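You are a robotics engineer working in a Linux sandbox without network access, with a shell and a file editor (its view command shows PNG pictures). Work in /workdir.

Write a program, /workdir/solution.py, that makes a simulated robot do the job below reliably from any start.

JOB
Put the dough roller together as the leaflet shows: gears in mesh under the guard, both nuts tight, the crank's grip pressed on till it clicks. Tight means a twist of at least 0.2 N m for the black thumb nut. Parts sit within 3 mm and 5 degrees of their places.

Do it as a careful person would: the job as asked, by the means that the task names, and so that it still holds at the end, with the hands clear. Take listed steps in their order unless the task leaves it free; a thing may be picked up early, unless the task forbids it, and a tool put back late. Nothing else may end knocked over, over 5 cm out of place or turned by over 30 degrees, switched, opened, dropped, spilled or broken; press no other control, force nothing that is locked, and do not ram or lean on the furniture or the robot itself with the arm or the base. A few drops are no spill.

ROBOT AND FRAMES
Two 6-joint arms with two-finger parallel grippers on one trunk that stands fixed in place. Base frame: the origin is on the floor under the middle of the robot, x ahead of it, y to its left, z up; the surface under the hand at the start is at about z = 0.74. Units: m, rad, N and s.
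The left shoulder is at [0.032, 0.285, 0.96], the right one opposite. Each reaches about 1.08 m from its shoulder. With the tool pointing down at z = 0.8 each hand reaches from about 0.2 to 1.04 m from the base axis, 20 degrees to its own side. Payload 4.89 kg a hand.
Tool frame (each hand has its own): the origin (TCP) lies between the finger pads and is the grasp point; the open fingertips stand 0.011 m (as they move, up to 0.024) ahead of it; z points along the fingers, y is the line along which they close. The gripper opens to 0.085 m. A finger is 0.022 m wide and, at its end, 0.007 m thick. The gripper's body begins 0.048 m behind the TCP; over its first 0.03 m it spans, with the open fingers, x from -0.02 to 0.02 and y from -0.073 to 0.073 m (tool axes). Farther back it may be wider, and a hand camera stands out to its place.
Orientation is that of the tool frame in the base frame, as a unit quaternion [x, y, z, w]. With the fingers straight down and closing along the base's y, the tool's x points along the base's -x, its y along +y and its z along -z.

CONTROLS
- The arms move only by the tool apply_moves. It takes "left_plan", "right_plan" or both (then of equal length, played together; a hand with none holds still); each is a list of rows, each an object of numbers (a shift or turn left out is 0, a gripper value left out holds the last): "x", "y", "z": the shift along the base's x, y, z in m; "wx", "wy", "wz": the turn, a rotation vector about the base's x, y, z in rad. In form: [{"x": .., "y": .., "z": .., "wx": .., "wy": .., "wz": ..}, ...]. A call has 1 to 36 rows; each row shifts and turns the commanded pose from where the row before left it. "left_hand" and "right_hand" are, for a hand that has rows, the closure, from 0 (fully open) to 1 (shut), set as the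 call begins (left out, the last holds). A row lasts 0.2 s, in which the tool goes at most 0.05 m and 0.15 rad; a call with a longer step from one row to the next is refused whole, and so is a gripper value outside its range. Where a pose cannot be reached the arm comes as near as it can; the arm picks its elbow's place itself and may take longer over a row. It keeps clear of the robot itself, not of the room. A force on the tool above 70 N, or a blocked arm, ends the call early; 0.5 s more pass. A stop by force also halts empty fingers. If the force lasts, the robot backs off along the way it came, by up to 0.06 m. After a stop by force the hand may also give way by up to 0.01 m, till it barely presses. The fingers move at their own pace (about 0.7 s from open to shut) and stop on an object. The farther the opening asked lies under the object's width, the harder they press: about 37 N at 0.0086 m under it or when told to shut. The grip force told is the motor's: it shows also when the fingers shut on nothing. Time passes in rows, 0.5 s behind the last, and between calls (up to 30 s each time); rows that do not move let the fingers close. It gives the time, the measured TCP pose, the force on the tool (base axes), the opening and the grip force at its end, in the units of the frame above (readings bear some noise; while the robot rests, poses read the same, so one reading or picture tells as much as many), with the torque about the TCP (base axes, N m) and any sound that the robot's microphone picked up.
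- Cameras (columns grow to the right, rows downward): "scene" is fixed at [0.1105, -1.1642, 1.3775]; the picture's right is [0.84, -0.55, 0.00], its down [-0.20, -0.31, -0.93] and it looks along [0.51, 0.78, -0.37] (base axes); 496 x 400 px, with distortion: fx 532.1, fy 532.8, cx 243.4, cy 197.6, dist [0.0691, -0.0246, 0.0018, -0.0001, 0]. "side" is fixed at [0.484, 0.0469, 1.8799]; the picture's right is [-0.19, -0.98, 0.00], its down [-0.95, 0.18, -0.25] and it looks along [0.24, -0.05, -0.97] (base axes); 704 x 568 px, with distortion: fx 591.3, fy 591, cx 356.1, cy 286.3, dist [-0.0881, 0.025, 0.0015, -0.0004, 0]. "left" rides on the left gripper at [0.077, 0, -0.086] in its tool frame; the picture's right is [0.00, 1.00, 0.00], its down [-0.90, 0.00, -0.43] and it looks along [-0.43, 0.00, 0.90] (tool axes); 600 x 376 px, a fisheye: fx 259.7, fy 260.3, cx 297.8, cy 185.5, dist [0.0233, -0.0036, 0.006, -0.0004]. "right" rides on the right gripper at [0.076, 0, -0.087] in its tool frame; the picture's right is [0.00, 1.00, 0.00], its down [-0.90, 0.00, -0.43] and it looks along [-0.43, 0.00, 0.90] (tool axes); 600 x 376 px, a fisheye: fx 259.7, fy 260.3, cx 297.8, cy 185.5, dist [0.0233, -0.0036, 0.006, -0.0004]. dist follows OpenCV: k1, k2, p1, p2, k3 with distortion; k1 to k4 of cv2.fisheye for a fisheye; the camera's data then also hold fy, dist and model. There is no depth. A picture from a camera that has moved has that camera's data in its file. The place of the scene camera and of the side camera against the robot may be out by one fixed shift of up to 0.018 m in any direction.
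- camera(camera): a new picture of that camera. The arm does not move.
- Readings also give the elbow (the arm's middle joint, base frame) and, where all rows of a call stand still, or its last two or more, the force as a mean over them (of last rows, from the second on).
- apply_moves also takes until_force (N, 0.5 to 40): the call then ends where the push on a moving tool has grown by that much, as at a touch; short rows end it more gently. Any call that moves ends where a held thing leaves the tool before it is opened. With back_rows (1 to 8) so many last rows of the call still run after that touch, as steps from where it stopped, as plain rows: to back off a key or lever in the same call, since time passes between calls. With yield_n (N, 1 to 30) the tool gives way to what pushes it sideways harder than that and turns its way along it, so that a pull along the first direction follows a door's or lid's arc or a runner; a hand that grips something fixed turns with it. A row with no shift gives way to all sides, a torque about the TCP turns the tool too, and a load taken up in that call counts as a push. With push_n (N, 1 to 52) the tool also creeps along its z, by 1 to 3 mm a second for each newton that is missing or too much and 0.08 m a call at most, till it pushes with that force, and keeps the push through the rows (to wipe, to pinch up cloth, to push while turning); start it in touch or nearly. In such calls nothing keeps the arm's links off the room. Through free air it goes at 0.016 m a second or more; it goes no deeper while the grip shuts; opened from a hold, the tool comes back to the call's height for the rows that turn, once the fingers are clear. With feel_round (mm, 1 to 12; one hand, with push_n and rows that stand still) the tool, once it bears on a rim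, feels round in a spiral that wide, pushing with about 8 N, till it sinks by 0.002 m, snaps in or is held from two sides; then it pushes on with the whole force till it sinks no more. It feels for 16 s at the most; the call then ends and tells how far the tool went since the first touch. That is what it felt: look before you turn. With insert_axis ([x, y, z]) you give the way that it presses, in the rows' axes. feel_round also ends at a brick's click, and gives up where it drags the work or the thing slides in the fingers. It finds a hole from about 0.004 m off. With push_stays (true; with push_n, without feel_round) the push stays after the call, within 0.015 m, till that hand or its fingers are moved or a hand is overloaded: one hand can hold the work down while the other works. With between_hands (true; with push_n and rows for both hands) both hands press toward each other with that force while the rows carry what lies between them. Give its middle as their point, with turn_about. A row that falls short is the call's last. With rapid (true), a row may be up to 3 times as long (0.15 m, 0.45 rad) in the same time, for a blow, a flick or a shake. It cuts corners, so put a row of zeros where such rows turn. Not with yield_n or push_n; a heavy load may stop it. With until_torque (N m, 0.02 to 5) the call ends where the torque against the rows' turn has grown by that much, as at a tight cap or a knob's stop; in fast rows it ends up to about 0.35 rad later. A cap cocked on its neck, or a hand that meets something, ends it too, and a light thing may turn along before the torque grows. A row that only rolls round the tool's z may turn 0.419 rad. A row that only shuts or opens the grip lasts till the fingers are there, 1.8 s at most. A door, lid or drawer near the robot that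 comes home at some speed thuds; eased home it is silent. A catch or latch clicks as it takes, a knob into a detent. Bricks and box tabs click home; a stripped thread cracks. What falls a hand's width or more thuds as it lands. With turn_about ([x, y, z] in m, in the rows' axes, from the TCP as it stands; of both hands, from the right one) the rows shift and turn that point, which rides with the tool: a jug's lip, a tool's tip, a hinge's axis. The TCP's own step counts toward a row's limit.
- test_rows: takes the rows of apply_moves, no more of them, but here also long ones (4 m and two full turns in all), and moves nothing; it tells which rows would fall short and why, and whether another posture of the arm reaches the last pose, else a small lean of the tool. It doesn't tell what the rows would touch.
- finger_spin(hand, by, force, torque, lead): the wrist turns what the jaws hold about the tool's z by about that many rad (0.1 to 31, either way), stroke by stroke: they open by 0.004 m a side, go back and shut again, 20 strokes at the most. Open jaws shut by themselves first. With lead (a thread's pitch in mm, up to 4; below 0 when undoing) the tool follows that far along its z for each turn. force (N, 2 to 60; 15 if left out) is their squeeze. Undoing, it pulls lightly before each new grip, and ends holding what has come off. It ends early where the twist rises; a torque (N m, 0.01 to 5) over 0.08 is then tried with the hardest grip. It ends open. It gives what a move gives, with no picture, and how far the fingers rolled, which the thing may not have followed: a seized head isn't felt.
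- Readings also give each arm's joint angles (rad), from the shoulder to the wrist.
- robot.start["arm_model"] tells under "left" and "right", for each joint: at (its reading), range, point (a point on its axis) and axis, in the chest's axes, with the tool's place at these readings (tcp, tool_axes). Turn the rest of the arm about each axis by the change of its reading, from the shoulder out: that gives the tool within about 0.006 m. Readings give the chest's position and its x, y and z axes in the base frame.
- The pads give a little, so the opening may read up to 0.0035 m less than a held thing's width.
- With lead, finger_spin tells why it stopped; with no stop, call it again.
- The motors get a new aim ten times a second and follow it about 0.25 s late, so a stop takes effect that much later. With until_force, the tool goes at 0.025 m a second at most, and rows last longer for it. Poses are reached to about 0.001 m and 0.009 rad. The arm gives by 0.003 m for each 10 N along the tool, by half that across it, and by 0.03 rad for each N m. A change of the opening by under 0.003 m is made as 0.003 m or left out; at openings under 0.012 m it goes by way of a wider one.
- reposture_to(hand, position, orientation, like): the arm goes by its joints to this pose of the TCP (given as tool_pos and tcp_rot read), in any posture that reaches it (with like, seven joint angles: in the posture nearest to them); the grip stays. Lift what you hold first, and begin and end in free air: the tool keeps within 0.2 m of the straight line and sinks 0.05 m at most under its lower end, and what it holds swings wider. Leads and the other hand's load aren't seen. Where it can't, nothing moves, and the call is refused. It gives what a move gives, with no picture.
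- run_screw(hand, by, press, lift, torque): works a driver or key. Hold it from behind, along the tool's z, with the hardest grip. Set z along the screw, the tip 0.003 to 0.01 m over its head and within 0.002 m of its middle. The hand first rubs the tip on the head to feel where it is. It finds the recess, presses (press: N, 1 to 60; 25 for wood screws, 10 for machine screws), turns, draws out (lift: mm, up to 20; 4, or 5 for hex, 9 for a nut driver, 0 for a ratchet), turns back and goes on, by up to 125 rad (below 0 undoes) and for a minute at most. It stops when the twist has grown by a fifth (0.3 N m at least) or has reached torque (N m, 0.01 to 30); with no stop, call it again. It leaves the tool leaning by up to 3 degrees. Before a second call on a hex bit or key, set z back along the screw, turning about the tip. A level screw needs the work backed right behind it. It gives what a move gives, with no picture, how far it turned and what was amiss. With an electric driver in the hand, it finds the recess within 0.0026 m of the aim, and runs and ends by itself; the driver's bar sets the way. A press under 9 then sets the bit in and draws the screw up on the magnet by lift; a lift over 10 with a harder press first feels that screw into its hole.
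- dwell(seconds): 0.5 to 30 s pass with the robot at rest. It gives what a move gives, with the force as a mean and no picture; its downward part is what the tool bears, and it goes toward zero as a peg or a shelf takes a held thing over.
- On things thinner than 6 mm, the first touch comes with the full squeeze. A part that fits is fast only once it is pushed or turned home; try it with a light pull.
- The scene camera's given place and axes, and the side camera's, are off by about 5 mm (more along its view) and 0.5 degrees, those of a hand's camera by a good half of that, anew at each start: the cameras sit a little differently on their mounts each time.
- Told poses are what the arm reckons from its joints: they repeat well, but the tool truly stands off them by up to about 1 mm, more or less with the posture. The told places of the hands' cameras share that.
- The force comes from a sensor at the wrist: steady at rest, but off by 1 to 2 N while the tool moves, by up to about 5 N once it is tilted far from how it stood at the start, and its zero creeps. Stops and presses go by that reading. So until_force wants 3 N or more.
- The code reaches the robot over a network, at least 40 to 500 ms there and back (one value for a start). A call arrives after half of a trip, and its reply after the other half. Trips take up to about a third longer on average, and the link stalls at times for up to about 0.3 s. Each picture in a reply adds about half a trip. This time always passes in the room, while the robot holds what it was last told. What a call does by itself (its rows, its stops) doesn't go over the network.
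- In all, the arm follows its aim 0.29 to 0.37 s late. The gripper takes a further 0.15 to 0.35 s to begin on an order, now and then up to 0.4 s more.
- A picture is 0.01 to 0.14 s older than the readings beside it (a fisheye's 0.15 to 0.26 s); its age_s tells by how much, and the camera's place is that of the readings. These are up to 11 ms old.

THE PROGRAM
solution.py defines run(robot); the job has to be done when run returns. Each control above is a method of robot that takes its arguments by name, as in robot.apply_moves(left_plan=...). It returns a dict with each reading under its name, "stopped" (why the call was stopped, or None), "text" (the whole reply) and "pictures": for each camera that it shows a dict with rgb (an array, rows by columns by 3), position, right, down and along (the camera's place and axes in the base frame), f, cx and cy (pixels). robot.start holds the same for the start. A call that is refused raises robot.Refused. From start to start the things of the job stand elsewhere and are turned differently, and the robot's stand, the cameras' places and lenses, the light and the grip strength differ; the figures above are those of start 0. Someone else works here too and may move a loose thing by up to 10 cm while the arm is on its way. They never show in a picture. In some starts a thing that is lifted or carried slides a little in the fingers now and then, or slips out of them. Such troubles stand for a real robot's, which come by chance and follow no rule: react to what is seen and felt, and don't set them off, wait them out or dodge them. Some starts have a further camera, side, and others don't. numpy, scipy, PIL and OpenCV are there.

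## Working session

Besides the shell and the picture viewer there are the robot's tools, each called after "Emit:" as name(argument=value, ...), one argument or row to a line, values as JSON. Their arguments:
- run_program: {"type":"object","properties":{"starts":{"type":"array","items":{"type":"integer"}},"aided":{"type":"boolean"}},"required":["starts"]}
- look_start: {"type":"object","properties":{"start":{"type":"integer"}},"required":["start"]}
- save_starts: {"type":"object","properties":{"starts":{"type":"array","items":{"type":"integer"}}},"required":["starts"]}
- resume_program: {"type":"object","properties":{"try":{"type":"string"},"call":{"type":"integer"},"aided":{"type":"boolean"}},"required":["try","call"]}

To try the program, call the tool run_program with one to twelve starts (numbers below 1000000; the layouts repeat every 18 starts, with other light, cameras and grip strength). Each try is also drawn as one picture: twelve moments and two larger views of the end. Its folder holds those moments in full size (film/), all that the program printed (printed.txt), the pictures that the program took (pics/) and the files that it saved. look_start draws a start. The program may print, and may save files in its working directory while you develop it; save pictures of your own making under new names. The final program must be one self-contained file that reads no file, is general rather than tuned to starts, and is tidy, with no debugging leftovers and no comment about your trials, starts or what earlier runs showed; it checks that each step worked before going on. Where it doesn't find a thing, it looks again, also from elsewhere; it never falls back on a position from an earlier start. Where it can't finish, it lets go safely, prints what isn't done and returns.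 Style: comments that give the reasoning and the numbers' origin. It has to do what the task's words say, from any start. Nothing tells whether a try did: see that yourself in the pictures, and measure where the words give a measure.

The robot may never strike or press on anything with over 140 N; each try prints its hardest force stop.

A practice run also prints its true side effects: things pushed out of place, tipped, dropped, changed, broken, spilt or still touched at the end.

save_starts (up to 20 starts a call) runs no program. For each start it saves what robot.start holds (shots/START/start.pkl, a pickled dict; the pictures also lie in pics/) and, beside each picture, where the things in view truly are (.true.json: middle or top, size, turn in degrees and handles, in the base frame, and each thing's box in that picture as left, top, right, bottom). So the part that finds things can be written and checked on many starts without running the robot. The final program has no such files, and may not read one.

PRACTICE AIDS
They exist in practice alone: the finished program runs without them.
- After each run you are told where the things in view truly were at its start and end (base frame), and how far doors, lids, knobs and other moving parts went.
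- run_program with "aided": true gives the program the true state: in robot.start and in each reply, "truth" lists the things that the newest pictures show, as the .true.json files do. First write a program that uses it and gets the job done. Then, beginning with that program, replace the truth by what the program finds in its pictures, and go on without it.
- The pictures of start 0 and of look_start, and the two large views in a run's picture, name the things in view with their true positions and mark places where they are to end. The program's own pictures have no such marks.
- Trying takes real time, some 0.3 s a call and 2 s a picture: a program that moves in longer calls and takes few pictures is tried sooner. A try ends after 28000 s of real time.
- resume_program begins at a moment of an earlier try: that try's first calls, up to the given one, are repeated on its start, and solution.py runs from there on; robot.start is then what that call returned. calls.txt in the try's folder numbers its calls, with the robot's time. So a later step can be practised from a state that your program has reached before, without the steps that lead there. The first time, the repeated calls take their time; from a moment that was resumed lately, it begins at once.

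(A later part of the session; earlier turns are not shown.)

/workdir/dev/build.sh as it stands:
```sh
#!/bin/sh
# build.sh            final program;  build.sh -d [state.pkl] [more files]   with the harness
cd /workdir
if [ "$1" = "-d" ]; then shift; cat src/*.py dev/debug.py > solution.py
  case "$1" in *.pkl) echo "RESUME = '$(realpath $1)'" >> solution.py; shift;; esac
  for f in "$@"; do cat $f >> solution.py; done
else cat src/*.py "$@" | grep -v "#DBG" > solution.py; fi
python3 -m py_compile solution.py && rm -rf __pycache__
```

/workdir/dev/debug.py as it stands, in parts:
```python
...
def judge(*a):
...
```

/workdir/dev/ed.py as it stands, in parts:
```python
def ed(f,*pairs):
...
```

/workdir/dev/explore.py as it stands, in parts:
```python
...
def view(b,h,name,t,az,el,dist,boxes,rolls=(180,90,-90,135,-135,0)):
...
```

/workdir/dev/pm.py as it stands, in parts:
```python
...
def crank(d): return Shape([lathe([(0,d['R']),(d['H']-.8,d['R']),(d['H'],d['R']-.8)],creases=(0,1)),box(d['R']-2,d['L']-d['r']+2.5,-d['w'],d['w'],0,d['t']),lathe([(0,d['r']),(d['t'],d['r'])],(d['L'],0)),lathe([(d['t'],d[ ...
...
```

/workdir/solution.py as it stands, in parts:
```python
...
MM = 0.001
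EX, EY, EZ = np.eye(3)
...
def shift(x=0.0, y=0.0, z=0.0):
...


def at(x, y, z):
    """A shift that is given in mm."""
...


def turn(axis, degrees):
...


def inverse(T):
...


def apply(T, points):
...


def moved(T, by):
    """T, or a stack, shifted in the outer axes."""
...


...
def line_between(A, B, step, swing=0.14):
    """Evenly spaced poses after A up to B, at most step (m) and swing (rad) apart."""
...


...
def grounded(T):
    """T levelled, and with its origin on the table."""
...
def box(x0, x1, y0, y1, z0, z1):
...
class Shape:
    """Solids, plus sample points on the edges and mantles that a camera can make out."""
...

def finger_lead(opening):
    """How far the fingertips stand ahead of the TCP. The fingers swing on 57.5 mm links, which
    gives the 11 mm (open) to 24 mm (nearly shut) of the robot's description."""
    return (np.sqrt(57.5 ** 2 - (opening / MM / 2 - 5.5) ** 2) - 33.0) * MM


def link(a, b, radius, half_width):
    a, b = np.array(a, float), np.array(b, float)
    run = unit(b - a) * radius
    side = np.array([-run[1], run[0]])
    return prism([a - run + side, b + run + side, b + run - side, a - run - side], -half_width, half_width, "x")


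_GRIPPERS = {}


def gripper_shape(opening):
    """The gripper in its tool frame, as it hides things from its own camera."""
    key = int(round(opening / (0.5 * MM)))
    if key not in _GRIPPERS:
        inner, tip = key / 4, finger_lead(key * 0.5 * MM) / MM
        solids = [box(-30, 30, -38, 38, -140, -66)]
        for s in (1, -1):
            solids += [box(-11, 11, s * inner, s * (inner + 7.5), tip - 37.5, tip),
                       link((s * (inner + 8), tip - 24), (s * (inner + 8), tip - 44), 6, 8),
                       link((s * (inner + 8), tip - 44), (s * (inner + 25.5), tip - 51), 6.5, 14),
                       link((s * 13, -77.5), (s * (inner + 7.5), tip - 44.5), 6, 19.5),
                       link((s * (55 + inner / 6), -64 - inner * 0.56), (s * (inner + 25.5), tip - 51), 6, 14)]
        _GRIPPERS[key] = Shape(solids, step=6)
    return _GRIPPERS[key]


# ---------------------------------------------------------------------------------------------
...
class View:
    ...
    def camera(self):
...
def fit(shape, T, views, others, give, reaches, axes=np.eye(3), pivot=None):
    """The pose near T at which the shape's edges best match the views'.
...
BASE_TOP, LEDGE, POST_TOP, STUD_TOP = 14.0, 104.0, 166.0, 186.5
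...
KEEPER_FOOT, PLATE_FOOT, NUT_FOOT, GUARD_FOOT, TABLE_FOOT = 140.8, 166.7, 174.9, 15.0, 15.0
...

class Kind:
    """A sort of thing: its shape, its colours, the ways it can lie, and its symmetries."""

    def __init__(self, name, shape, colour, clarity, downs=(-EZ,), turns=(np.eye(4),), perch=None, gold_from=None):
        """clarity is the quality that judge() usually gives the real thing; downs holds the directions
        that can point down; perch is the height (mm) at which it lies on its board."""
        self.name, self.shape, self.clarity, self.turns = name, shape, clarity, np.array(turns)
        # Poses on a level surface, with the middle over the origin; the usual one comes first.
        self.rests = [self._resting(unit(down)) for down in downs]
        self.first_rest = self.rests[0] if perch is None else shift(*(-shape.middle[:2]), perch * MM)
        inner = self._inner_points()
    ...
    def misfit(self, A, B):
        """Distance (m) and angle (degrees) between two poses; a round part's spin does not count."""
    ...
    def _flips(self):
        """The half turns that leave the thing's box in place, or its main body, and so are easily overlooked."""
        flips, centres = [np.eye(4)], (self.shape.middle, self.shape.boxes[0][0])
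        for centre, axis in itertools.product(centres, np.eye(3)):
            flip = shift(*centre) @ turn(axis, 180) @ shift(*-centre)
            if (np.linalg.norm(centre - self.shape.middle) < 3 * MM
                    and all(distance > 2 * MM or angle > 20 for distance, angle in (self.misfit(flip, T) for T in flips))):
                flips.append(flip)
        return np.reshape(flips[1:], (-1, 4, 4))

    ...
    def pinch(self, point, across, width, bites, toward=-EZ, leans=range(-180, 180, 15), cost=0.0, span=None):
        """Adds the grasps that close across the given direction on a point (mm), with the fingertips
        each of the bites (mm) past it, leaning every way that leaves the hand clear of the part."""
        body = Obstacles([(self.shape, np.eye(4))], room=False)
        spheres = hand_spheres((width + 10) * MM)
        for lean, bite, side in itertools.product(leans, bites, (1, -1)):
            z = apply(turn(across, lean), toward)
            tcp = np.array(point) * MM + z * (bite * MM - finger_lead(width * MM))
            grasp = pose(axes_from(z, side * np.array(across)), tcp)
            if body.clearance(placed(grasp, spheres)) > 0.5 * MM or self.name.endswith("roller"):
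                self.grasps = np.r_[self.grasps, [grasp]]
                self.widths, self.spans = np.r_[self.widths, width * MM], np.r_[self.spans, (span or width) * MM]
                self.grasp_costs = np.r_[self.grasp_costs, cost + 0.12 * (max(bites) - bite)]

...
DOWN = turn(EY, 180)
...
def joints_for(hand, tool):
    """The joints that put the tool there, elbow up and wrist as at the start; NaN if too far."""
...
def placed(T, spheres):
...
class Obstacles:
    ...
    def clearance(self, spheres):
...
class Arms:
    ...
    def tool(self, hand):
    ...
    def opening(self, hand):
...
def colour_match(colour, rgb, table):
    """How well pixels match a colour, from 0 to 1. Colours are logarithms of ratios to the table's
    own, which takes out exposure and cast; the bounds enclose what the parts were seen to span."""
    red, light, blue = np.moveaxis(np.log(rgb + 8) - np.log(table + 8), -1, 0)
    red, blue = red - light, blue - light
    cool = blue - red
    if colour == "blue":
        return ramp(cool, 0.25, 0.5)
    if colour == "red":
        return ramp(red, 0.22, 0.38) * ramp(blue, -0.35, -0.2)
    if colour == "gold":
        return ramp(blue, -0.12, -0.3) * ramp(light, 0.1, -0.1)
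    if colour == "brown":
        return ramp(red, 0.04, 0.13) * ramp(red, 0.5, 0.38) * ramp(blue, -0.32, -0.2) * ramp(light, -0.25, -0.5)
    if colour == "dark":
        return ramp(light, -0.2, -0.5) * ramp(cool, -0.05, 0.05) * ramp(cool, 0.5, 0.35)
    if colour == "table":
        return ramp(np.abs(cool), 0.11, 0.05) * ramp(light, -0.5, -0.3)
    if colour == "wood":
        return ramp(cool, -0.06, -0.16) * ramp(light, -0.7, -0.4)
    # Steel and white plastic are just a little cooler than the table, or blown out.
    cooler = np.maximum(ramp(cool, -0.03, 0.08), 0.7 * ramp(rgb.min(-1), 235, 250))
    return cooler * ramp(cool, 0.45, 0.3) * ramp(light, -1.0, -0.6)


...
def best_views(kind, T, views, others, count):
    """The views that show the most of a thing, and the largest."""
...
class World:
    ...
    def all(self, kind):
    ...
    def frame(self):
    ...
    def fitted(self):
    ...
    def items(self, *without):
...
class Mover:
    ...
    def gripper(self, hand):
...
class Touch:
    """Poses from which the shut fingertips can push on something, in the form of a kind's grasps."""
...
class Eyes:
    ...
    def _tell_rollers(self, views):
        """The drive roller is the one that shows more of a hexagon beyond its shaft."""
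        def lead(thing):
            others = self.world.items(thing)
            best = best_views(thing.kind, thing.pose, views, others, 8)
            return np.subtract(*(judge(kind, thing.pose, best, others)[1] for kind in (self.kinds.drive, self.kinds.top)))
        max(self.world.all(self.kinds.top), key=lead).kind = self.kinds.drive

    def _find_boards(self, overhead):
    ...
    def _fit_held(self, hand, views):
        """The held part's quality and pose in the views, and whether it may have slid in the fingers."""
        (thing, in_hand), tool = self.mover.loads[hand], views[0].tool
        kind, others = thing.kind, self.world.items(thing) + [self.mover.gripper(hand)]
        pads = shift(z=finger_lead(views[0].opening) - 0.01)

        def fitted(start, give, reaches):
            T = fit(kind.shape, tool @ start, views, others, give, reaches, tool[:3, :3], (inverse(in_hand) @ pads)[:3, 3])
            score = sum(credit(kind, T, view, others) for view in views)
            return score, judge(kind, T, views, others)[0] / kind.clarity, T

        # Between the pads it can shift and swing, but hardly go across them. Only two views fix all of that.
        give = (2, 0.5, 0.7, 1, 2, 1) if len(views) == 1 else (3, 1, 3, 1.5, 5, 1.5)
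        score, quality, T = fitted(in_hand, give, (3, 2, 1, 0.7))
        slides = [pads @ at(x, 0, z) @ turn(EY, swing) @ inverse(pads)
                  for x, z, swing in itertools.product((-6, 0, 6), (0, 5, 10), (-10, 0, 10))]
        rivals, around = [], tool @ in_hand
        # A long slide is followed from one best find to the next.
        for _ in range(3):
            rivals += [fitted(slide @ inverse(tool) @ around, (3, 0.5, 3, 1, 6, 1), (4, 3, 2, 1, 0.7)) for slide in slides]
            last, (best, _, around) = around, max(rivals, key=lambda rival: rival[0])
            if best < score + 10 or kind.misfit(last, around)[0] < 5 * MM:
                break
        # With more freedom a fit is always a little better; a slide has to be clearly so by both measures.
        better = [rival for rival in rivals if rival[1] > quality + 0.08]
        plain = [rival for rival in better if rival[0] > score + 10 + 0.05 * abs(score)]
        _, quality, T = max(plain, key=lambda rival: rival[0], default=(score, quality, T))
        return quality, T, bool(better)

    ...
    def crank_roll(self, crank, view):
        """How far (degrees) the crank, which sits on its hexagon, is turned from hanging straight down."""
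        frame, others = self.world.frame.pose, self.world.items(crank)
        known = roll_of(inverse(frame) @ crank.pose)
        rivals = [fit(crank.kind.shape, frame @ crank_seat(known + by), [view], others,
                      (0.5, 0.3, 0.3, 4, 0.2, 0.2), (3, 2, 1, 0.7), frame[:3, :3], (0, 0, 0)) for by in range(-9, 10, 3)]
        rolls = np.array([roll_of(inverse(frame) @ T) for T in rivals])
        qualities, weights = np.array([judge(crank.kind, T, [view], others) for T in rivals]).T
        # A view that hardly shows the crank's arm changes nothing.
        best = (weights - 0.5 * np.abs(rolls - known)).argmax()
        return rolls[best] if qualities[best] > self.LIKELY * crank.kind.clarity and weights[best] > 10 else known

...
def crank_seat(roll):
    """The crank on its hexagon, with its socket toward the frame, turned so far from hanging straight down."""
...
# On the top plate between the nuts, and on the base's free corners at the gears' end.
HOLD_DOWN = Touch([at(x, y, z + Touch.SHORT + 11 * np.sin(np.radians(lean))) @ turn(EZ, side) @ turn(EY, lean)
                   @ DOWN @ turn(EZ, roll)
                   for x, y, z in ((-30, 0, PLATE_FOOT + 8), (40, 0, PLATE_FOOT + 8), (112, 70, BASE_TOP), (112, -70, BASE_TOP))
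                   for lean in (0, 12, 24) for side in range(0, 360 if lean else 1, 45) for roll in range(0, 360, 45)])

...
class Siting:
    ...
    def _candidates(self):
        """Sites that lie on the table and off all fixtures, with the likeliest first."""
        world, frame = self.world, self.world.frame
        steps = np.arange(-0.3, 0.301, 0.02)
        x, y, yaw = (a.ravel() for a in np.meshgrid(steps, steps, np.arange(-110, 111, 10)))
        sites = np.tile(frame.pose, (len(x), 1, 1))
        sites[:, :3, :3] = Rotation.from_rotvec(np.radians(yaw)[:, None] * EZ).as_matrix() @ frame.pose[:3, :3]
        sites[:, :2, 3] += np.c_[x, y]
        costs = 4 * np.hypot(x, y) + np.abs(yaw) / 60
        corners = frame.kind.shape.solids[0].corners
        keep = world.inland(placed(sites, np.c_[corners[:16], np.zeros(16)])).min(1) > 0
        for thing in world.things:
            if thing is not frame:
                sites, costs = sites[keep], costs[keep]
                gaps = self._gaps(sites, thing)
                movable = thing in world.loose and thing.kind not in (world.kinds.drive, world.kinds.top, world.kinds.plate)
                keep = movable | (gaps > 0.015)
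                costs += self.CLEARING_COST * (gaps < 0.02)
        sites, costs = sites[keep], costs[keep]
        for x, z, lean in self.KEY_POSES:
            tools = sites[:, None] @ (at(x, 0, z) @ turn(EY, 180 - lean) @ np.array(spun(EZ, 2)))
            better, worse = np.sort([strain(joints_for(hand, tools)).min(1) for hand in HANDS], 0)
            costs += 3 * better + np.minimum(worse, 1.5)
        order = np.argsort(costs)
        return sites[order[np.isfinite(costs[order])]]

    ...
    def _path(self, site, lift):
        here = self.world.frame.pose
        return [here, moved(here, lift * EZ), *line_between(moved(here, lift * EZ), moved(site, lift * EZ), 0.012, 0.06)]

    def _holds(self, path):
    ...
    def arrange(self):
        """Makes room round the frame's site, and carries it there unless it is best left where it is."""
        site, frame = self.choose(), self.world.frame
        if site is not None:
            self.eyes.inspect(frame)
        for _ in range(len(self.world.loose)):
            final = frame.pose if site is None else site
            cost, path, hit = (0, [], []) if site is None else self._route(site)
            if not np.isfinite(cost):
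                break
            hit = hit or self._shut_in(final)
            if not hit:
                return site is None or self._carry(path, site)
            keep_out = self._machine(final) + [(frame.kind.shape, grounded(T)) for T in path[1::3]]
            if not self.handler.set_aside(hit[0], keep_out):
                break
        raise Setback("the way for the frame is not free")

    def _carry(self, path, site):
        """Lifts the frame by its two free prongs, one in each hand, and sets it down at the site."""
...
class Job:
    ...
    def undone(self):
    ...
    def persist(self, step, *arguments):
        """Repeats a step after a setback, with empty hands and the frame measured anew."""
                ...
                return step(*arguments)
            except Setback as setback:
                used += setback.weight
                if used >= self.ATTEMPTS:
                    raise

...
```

```bash
cd /workdir; for n in 704 1288 1964 2071 2086 2098 2112 2143 2170 2534 2588 2632; do sed -n ${n}p solution.py; done; cat dev/ed.py; sed -n 1,30p dev/debug.py | cut -c1-200; grep -n "_GRIPPERS" dev/*.py | head
```

```text
                    and all(distance > 2 * MM or angle > 20 for distance, angle in (self.misfit(flip, T) for T in flips))):
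    sizes = [(8, 8, 0.3, 0.03, 0.03, 3)] + [(4, 4, 4, 0.3, 0.3, 0.3)] * 2 + [(0.4, 0.4, 0.4, 0.04, 0.04, 0.04)] * len(views)
            return np.subtract(*(judge(kind, thing.pose, best, others)[1] for kind in (self.kinds.drive, self.kinds.top)))
        T = fit(frame.kind.shape, grounded(frame.pose), [view], others, (1.5, 1.5, 0.7, 0.07, 0.07, 0.3), (3, 2, 1, 0.7))
            T = fit(kind.shape, tool @ start, views, others, give, reaches, tool[:3, :3], (inverse(in_hand) @ pads)[:3, 3])
            rivals += [fitted(slide @ inverse(tool) @ around, (3, 0.5, 3, 1, 6, 1), (4, 3, 2, 1, 0.7)) for slide in slides]
        points, postures = apply(thing.pose, thing.kind.spheres[:, :3]), joints_for(hand, np.array([view.tool, bound_for]))
                      (0.5, 0.3, 0.3, 4, 0.2, 0.2), (3, 2, 1, 0.7), frame[:3, :3], (0, 0, 0)) for by in range(-9, 10, 3)]
            rivals = [fit(thing.kind.shape, T, [view], others, (1, 1, 1, 3, 1, 1), reaches, frame[:3, :3]) for T in rivals]
                   for x, y, z in ((-30, 0, PLATE_FOOT + 8), (40, 0, PLATE_FOOT + 8), (112, 70, BASE_TOP), (112, -70, BASE_TOP))
                movable = thing in world.loose and thing.kind not in (world.kinds.drive, world.kinds.top, world.kinds.plate)
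        return [here, moved(here, lift * EZ), *line_between(moved(here, lift * EZ), moved(site, lift * EZ), 0.012, 0.06)]
def ed(f,*pairs):
    p=f if '/' in f else [x for x in __import__('glob').glob('/workdir/src/*.py') if x.split('/')[-1].startswith(f)][0];s=open(p).read()
    for a,b in zip(pairs[::2],pairs[1::2]):
        assert s.count(a)==1,(s.count(a),a);s=s.replace(a,b)
    open(p,'w').write(s)


# ---- development harness ----
import pickle, time, os, traceback
np.set_printoptions(precision=2, suppress=True, linewidth=200)
_LOG = open('log.txt', 'w'); _N = [0]; _J = []
def L(*a):
    print(f'[{_N[0]}]', *a, file=_LOG); _LOG.flush()
def _tw(A, B, axes=np.eye(3)):
    t = twist_between(A, B); return f'{t[:3] @ axes * 1e3} {np.degrees(t[3:] @ axes)}'
def _overlay(v, items, target=None, span=None, N=420, others=(), gamma=.75):
    eye = v.camera[:3, 3]
    if target is None: target = apply(items[0][1], items[0][0].middle)
    if span is None: span = max(items[0][0].radius * 2.3, .07)
    d = unit(target - eye); up = -v.camera[:3, 1]
    r = unit(np.cross(d, up)); dn = np.cross(d, r); g = (np.arange(N) - N / 2 + .5) * span / N
    uv = v.project(target + g[None, :, None] * r + g[:, None, None] * dn).astype(np.float32)
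    im = cv2.remap(v.rgb, uv[..., 0], uv[..., 1], cv2.INTER_CUBIC); im = np.ascontiguousarray((255 * (im / 255.) ** gamma).astype(np.uint8)[..., ::-1])
    for k, (sh, T) in enumerate(items):
        P, _ = v.visible_edges(sh, T, [o for o in list(items) + list(others) if o[1] is not T]); Y = apply(T, P) - eye
        s = np.linalg.norm(target - eye) / np.maximum(Y @ d, 1e-3); q = np.c_[(Y @ r) * s, (Y @ dn) * s] * N / span + N / 2 - .5
        for x in q[(np.abs(q) < 2 * N).all(1)]: cv2.circle(im, tuple(int(a) for a in x * 16), 15, [(0, 255, 0), (255, 0, 255)][min(k, 1)], -1, cv2.LINE_AA, 4)
    return im
def _shot(tag, v, thing):
    W = _J[0].world
    im = _overlay(v, [(thing.kind.shape, thing.pose), (W.frame.kind.shape, W.frame.pose)][:1 + (thing is not W.frame)], others=W.items(thing, W.frame))
    cv2.putText(im, f'{v.n} {tag}', (5, 18), 0, .6, (0, 255, 255), 2); cv2.imwrite(f'o_{v.n:03d}_{tag}.jpg', im)
class _Proxy:
    def __init__(s, robot): s.r = robot; s.Refused = robot.Refused; s.start = robot.start
    def __getattr__(s, name):
```

```bash
cd /workdir/dev; cat > _e.py <<'E'
from ed import ed
BAR = '# ' + '-' * 93
def head(t): return f'\n\n{BAR}\n# {t}\n{BAR}\n\n'
ed('c_', '\n\ndef finger_lead', head('The gripper. Its sizes (mm) come from the robot\'s description and from its own camera\'s pictures.') + 'def finger_lead',
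'''_GRIPPERS = {}


def gripper_shape(opening):
    """The gripper in its tool frame, as it hides things from its own camera."""
    key = int(round(opening / (0.5 * MM)))
    if key not in _GRIPPERS:
        inner, tip = key / 4, finger_lead(key * 0.5 * MM) / MM
        solids = [box(-30, 30, -38, 38, -140, -66)]
        for s in (1, -1):
            solids += [box(-11, 11, s * inner, s * (inner + 7.5), tip - 37.5, tip),
                       link((s * (inner + 8), tip - 24), (s * (inner + 8), tip - 44), 6, 8),
                       link((s * (inner + 8), tip - 44), (s * (inner + 25.5), tip - 51), 6.5, 14),
                       link((s * 13, -77.5), (s * (inner + 7.5), tip - 44.5), 6, 19.5),
                       link((s * (55 + inner / 6), -64 - inner * 0.56), (s * (inner + 25.5), tip - 51), 6, 14)]
        _GRIPPERS[key] = Shape(solids, step=6)
    return _GRIPPERS[key]
''', '''def gripper_shape(opening):
    """The gripper in its tool frame, as it hides things from its own camera, to the nearest 0.5 mm of opening."""
    return _gripper_shape(round(2 * opening / MM) / 4)


@functools.cache
def _gripper_shape(inner):
    tip, solids = finger_lead(2 * inner * MM) / MM, [box(-30, 30, -38, 38, -140, -66)]
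    for s in (1, -1):
        solids += [box(-11, 11, s * inner, s * (inner + 7.5), tip - 37.5, tip),
                   link((s * (inner + 8), tip - 24), (s * (inner + 8), tip - 44), 6, 8),
                   link((s * (inner + 8), tip - 44), (s * (inner + 25.5), tip - 51), 6.5, 14),
                   link((s * 13, -77.5), (s * (inner + 7.5), tip - 44.5), 6, 19.5),
                   link((s * (55 + inner / 6), -64 - inner * 0.56), (s * (inner + 25.5), tip - 51), 6, 14)]
    return Shape(solids, step=6)
''', '''def link(a, b, radius, half_width):
''', '''def link(a, b, radius, half_width):
    """A bar of the fingers' linkage between two pivots (y, z)."""
''')
ed('f_', '\n\nclass Kind:', head('How the parts look, lie and are held') + 'class Kind:',
'''            if (np.linalg.norm(centre - self.shape.middle) < 3 * MM
                    and all(distance > 2 * MM or angle > 20 for distance, angle in (self.misfit(flip, T) for T in flips))):
''', '''            new = all(distance > 2 * MM or angle > 20 for distance, angle in (self.misfit(flip, T) for T in flips))
            if new and np.linalg.norm(centre - self.shape.middle) < 3 * MM:
''', '''            if body.clearance(placed(grasp, spheres)) > 0.5 * MM or self.name.endswith("roller"):
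''', '''            # A roller's box is stouter than its round body, and would bar the grasps that are rolled.
            if body.clearance(placed(grasp, spheres)) > 0.5 * MM or self.name.endswith("roller"):
''')
ed('i_', '''    sizes = [(8, 8, 0.3, 0.03, 0.03, 3)] + [(4, 4, 4, 0.3, 0.3, 0.3)] * 2 + [(0.4, 0.4, 0.4, 0.04, 0.04, 0.04)] * len(views)
''', '''    # How far (mm and degrees) the frame, the two mounts and the single views may be off.
    sizes = [(8, 8, 0.3, 0.03, 0.03, 3), *[(4, 4, 4, 0.3, 0.3, 0.3)] * 2,
             *[(0.4, 0.4, 0.4, 0.04, 0.04, 0.04)] * len(views)]
''', 'the bounds enclose what the parts were seen to span."""', 'the bounds enclose each colour from shade to highlight."""')
ed('m_', '''        def lead(thing):
            others = self.world.items(thing)
            best = best_views(thing.kind, thing.pose, views, others, 8)
            return np.subtract(*(judge(kind, thing.pose, best, others)[1] for kind in (self.kinds.drive, self.kinds.top)))
''', '''        def lead(thing):
            others = self.world.items(thing)
            best = best_views(thing.kind, thing.pose, views, others, 8)
            drive, top = (judge(kind, thing.pose, best, others)[1] for kind in (self.kinds.drive, self.kinds.top))
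            return drive - top
''', '''        T = fit(frame.kind.shape, grounded(frame.pose), [view], others, (1.5, 1.5, 0.7, 0.07, 0.07, 0.3), (3, 2, 1, 0.7))
''', '''        give = 1.5, 1.5, 0.7, 0.07, 0.07, 0.3
        T = fit(frame.kind.shape, grounded(frame.pose), [view], others, give, (3, 2, 1, 0.7))
''', '''        pads = shift(z=finger_lead(views[0].opening) - 0.01)
''', '''        pads = shift(z=finger_lead(views[0].opening) - 0.01)
        pivot = (inverse(in_hand) @ pads)[:3, 3]
''', '''reaches, tool[:3, :3], (inverse(in_hand) @ pads)[:3, 3])''', '''reaches, tool[:3, :3], pivot)''',
'''            rivals += [fitted(slide @ inverse(tool) @ around, (3, 0.5, 3, 1, 6, 1), (4, 3, 2, 1, 0.7)) for slide in slides]
''', '''            rivals += [fitted(slide @ inverse(tool) @ around, (3, 0.5, 3, 1, 6, 1), (4, 3, 2, 1, 0.7))
                       for slide in slides]
''', '''        points, postures = apply(thing.pose, thing.kind.spheres[:, :3]), joints_for(hand, np.array([view.tool, bound_for]))
''', '''        points = apply(thing.pose, thing.kind.spheres[:, :3])
        postures = joints_for(hand, np.array([view.tool, bound_for]))
''', '''        rivals = [fit(crank.kind.shape, frame @ crank_seat(known + by), [view], others,
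                      (0.5, 0.3, 0.3, 4, 0.2, 0.2), (3, 2, 1, 0.7), frame[:3, :3], (0, 0, 0)) for by in range(-9, 10, 3)]
''', '''        rivals = [fit(crank.kind.shape, frame @ crank_seat(known + by), [view], others, (0.5, 0.3, 0.3, 4, 0.2, 0.2),
                      (3, 2, 1, 0.7), frame[:3, :3], (0, 0, 0)) for by in range(-9, 10, 3)]
''', '''            rivals = [fit(thing.kind.shape, T, [view], others, (1, 1, 1, 3, 1, 1), reaches, frame[:3, :3]) for T in rivals]
''', '''            rivals = [fit(thing.kind.shape, T, [view], others, (1, 1, 1, 3, 1, 1), reaches, frame[:3, :3])
                      for T in rivals]
''')
ed('o_', '''HOLD_DOWN = Touch([at(x, y, z + Touch.SHORT + 11 * np.sin(np.radians(lean))) @ turn(EZ, side) @ turn(EY, lean)
                   @ DOWN @ turn(EZ, roll)
                   for x, y, z in ((-30, 0, PLATE_FOOT + 8), (40, 0, PLATE_FOOT + 8), (112, 70, BASE_TOP), (112, -70, BASE_TOP))
''', '''HOLD_SPOTS = (-30, 0, PLATE_FOOT + 8), (40, 0, PLATE_FOOT + 8), (112, 70, BASE_TOP), (112, -70, BASE_TOP)
HOLD_DOWN = Touch([at(x, y, z + Touch.SHORT + 11 * np.sin(np.radians(lean))) @ turn(EZ, side) @ turn(EY, lean)
                   @ DOWN @ turn(EZ, roll) for x, y, z in HOLD_SPOTS
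''')
ed('p_', '''        for thing in world.things:
            if thing is not frame:
''', '''        # What lies on the boards stays there until its turn comes.
        perched = world.kinds.drive, world.kinds.top, world.kinds.plate
        for thing in world.things:
            if thing is not frame:
''', '''                movable = thing in world.loose and thing.kind not in (world.kinds.drive, world.kinds.top, world.kinds.plate)
                keep = movable | (gaps > 0.015)
''', '''                keep = (thing in world.loose and thing.kind not in perched) | (gaps > 0.015)
''', '''        here = self.world.frame.pose
        return [here, moved(here, lift * EZ), *line_between(moved(here, lift * EZ), moved(site, lift * EZ), 0.012, 0.06)]
''', '''        here, up = self.world.frame.pose, lift * EZ
        return [here, moved(here, up), *line_between(moved(here, up), moved(site, up), 0.012, 0.06)]
''', '''                return site is None or self._carry(path, site)
''', '''                if site is not None:
                    self._carry(path, site)
                return
''')
ed('q_', '''    except Setback as setback:
        print(f"Stopped: {setback}. Not done: {', '.join(job.undone()) or 'the last look at the whole'}.")
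''', '''    # The lookup and value errors are those of a picture or a plan with nothing usable in it.
    except (Setback, LookupError, ValueError) as reason:
        print(f"Stopped: {reason}. Not done: {', '.join(job.undone()) or 'the last look at the whole'}.")
''')
E
python3 _e.py; cd ..; dev/build.sh; awk 'length>120{print FILENAME": "FNR": "length}' solution.py; grep -n "^# [A-Z]" solution.py | head -60; sed -n '/^def run/,$p' dev/debug.py | cut -c1-200; sed -n '/def run/,$p' dev/debug.py | wc -l
```

```text
24:# The height of the table's top, from the robot's description.
42:# Poses: 4 x 4 matrices, in metres. Where it says so, a function takes stacks of them as well.
126:# Shapes: unions of convex solids. They are given in mm and kept in metres.
283:# The gripper. Its sizes (mm) come from the robot's description and from its own camera's pictures.
318:# Pictures, and fitting shapes to their edges
525:# The parts. All sizes (mm) were measured by fitting these shapes to close-up pictures.
526:# The frame's origin is on the table midway between the posts; its x runs to the gears' end.
531:# Heights at which the fitted parts come to rest.
534:# Where the drive roller's hexagon begins, and where the crank's hub comes to rest on it.
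652:# Where the leaflet's pictures show the frame's blue base, as (y, z).
658:# How the parts look, lie and are held
818:# The arms' geometry, and what they would hit. These functions take stacks of poses or joints.
821:# Link lengths and the right arm's base as robot.start["arm_model"] gives them. The left arm is
826:# Inside the true ranges by a margin, and clear of the straight elbow and the straight wrist,
830:# The hand camera's nominal place: 76 mm to the side, 86 mm back, pitched by 25.5 degrees.
990:# Talking to the robot
1084:# Finding things by outline and colour
1326:# What is where
1457:# Getting about
1460:# An idle arm waits folded at its own side, out of the other one's way.
1706:# Choosing hands and grasps
1842:# Setting a part down and taking it anew is worth this much awkwardness.
1881:# Looking
2197:# Taking parts and setting them down
2423:# The leaflet's steps
2431:# What to try where a part is blocked. The chamfers catch about 1 mm, and the socket about 3 degrees.
2493:# Half of the 30 degrees from tooth to tooth: a gap of the top gear faces a tooth of the lower one.
2542:# On the grip's end, with the fingers' leading edge (11 mm from their middle) just under its axis.
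2547:# On the top plate between the nuts, and on the base's free corners at the gears' end.
2553:# The fingertips come to the grip's end along its axis, over this length.
2562:# A good site for the frame
2755:# The job
def run(robot):
    try: _run(_Proxy(robot))
    except Exception:
        L(traceback.format_exc()); print(traceback.format_exc()[-600:])
    J = _J[0]; L('END', f"t={J.arms.reading['clock']} cpu{time.process_time():.0f}", J.arms.sounds); pickle.dump(_state(), open(f's_{_N[0]:03d}.pkl', 'wb'))
    print('calls', _N[0], 'setbacks', _S)
RESUME = None
7
```

```bash
cd /workdir; dev/build.sh -d; cd dev; (python3 dry.py 0 5 > dry_a.txt 2>&1 &) ; python3 dry.py 1 12 > dry_b.txt 2>&1; sleep 8; cat dry_a.txt dry_b.txt | cut -c1-60; grep -c -E "FAIL|NOHOLD|NOSIDE|Error" dry_a.txt dry_b.txt; cd ..; cp -r src dev/src_031; dev/build.sh -d; tail -1 solution.py
```

```text
0 317 110 902s cpu25 gri:l4>4 fra:l10 fra:r20 rol:l8>8 blo:r
5 285 100 782s cpu22 fra:l10 fra:r10 rol:l8>8 blo:l0>0 blo:r
1 260 94 726s cpu20 rol:l8>8 blo:r0>0 blo:r30>30 rol:l8>8 ke
12 323 108 910s cpu23 fra:l20 fra:r20 rol:l8>8 blo:l0>0 blo:
dry_a.txt:0
dry_b.txt:0
RESUME = None
```

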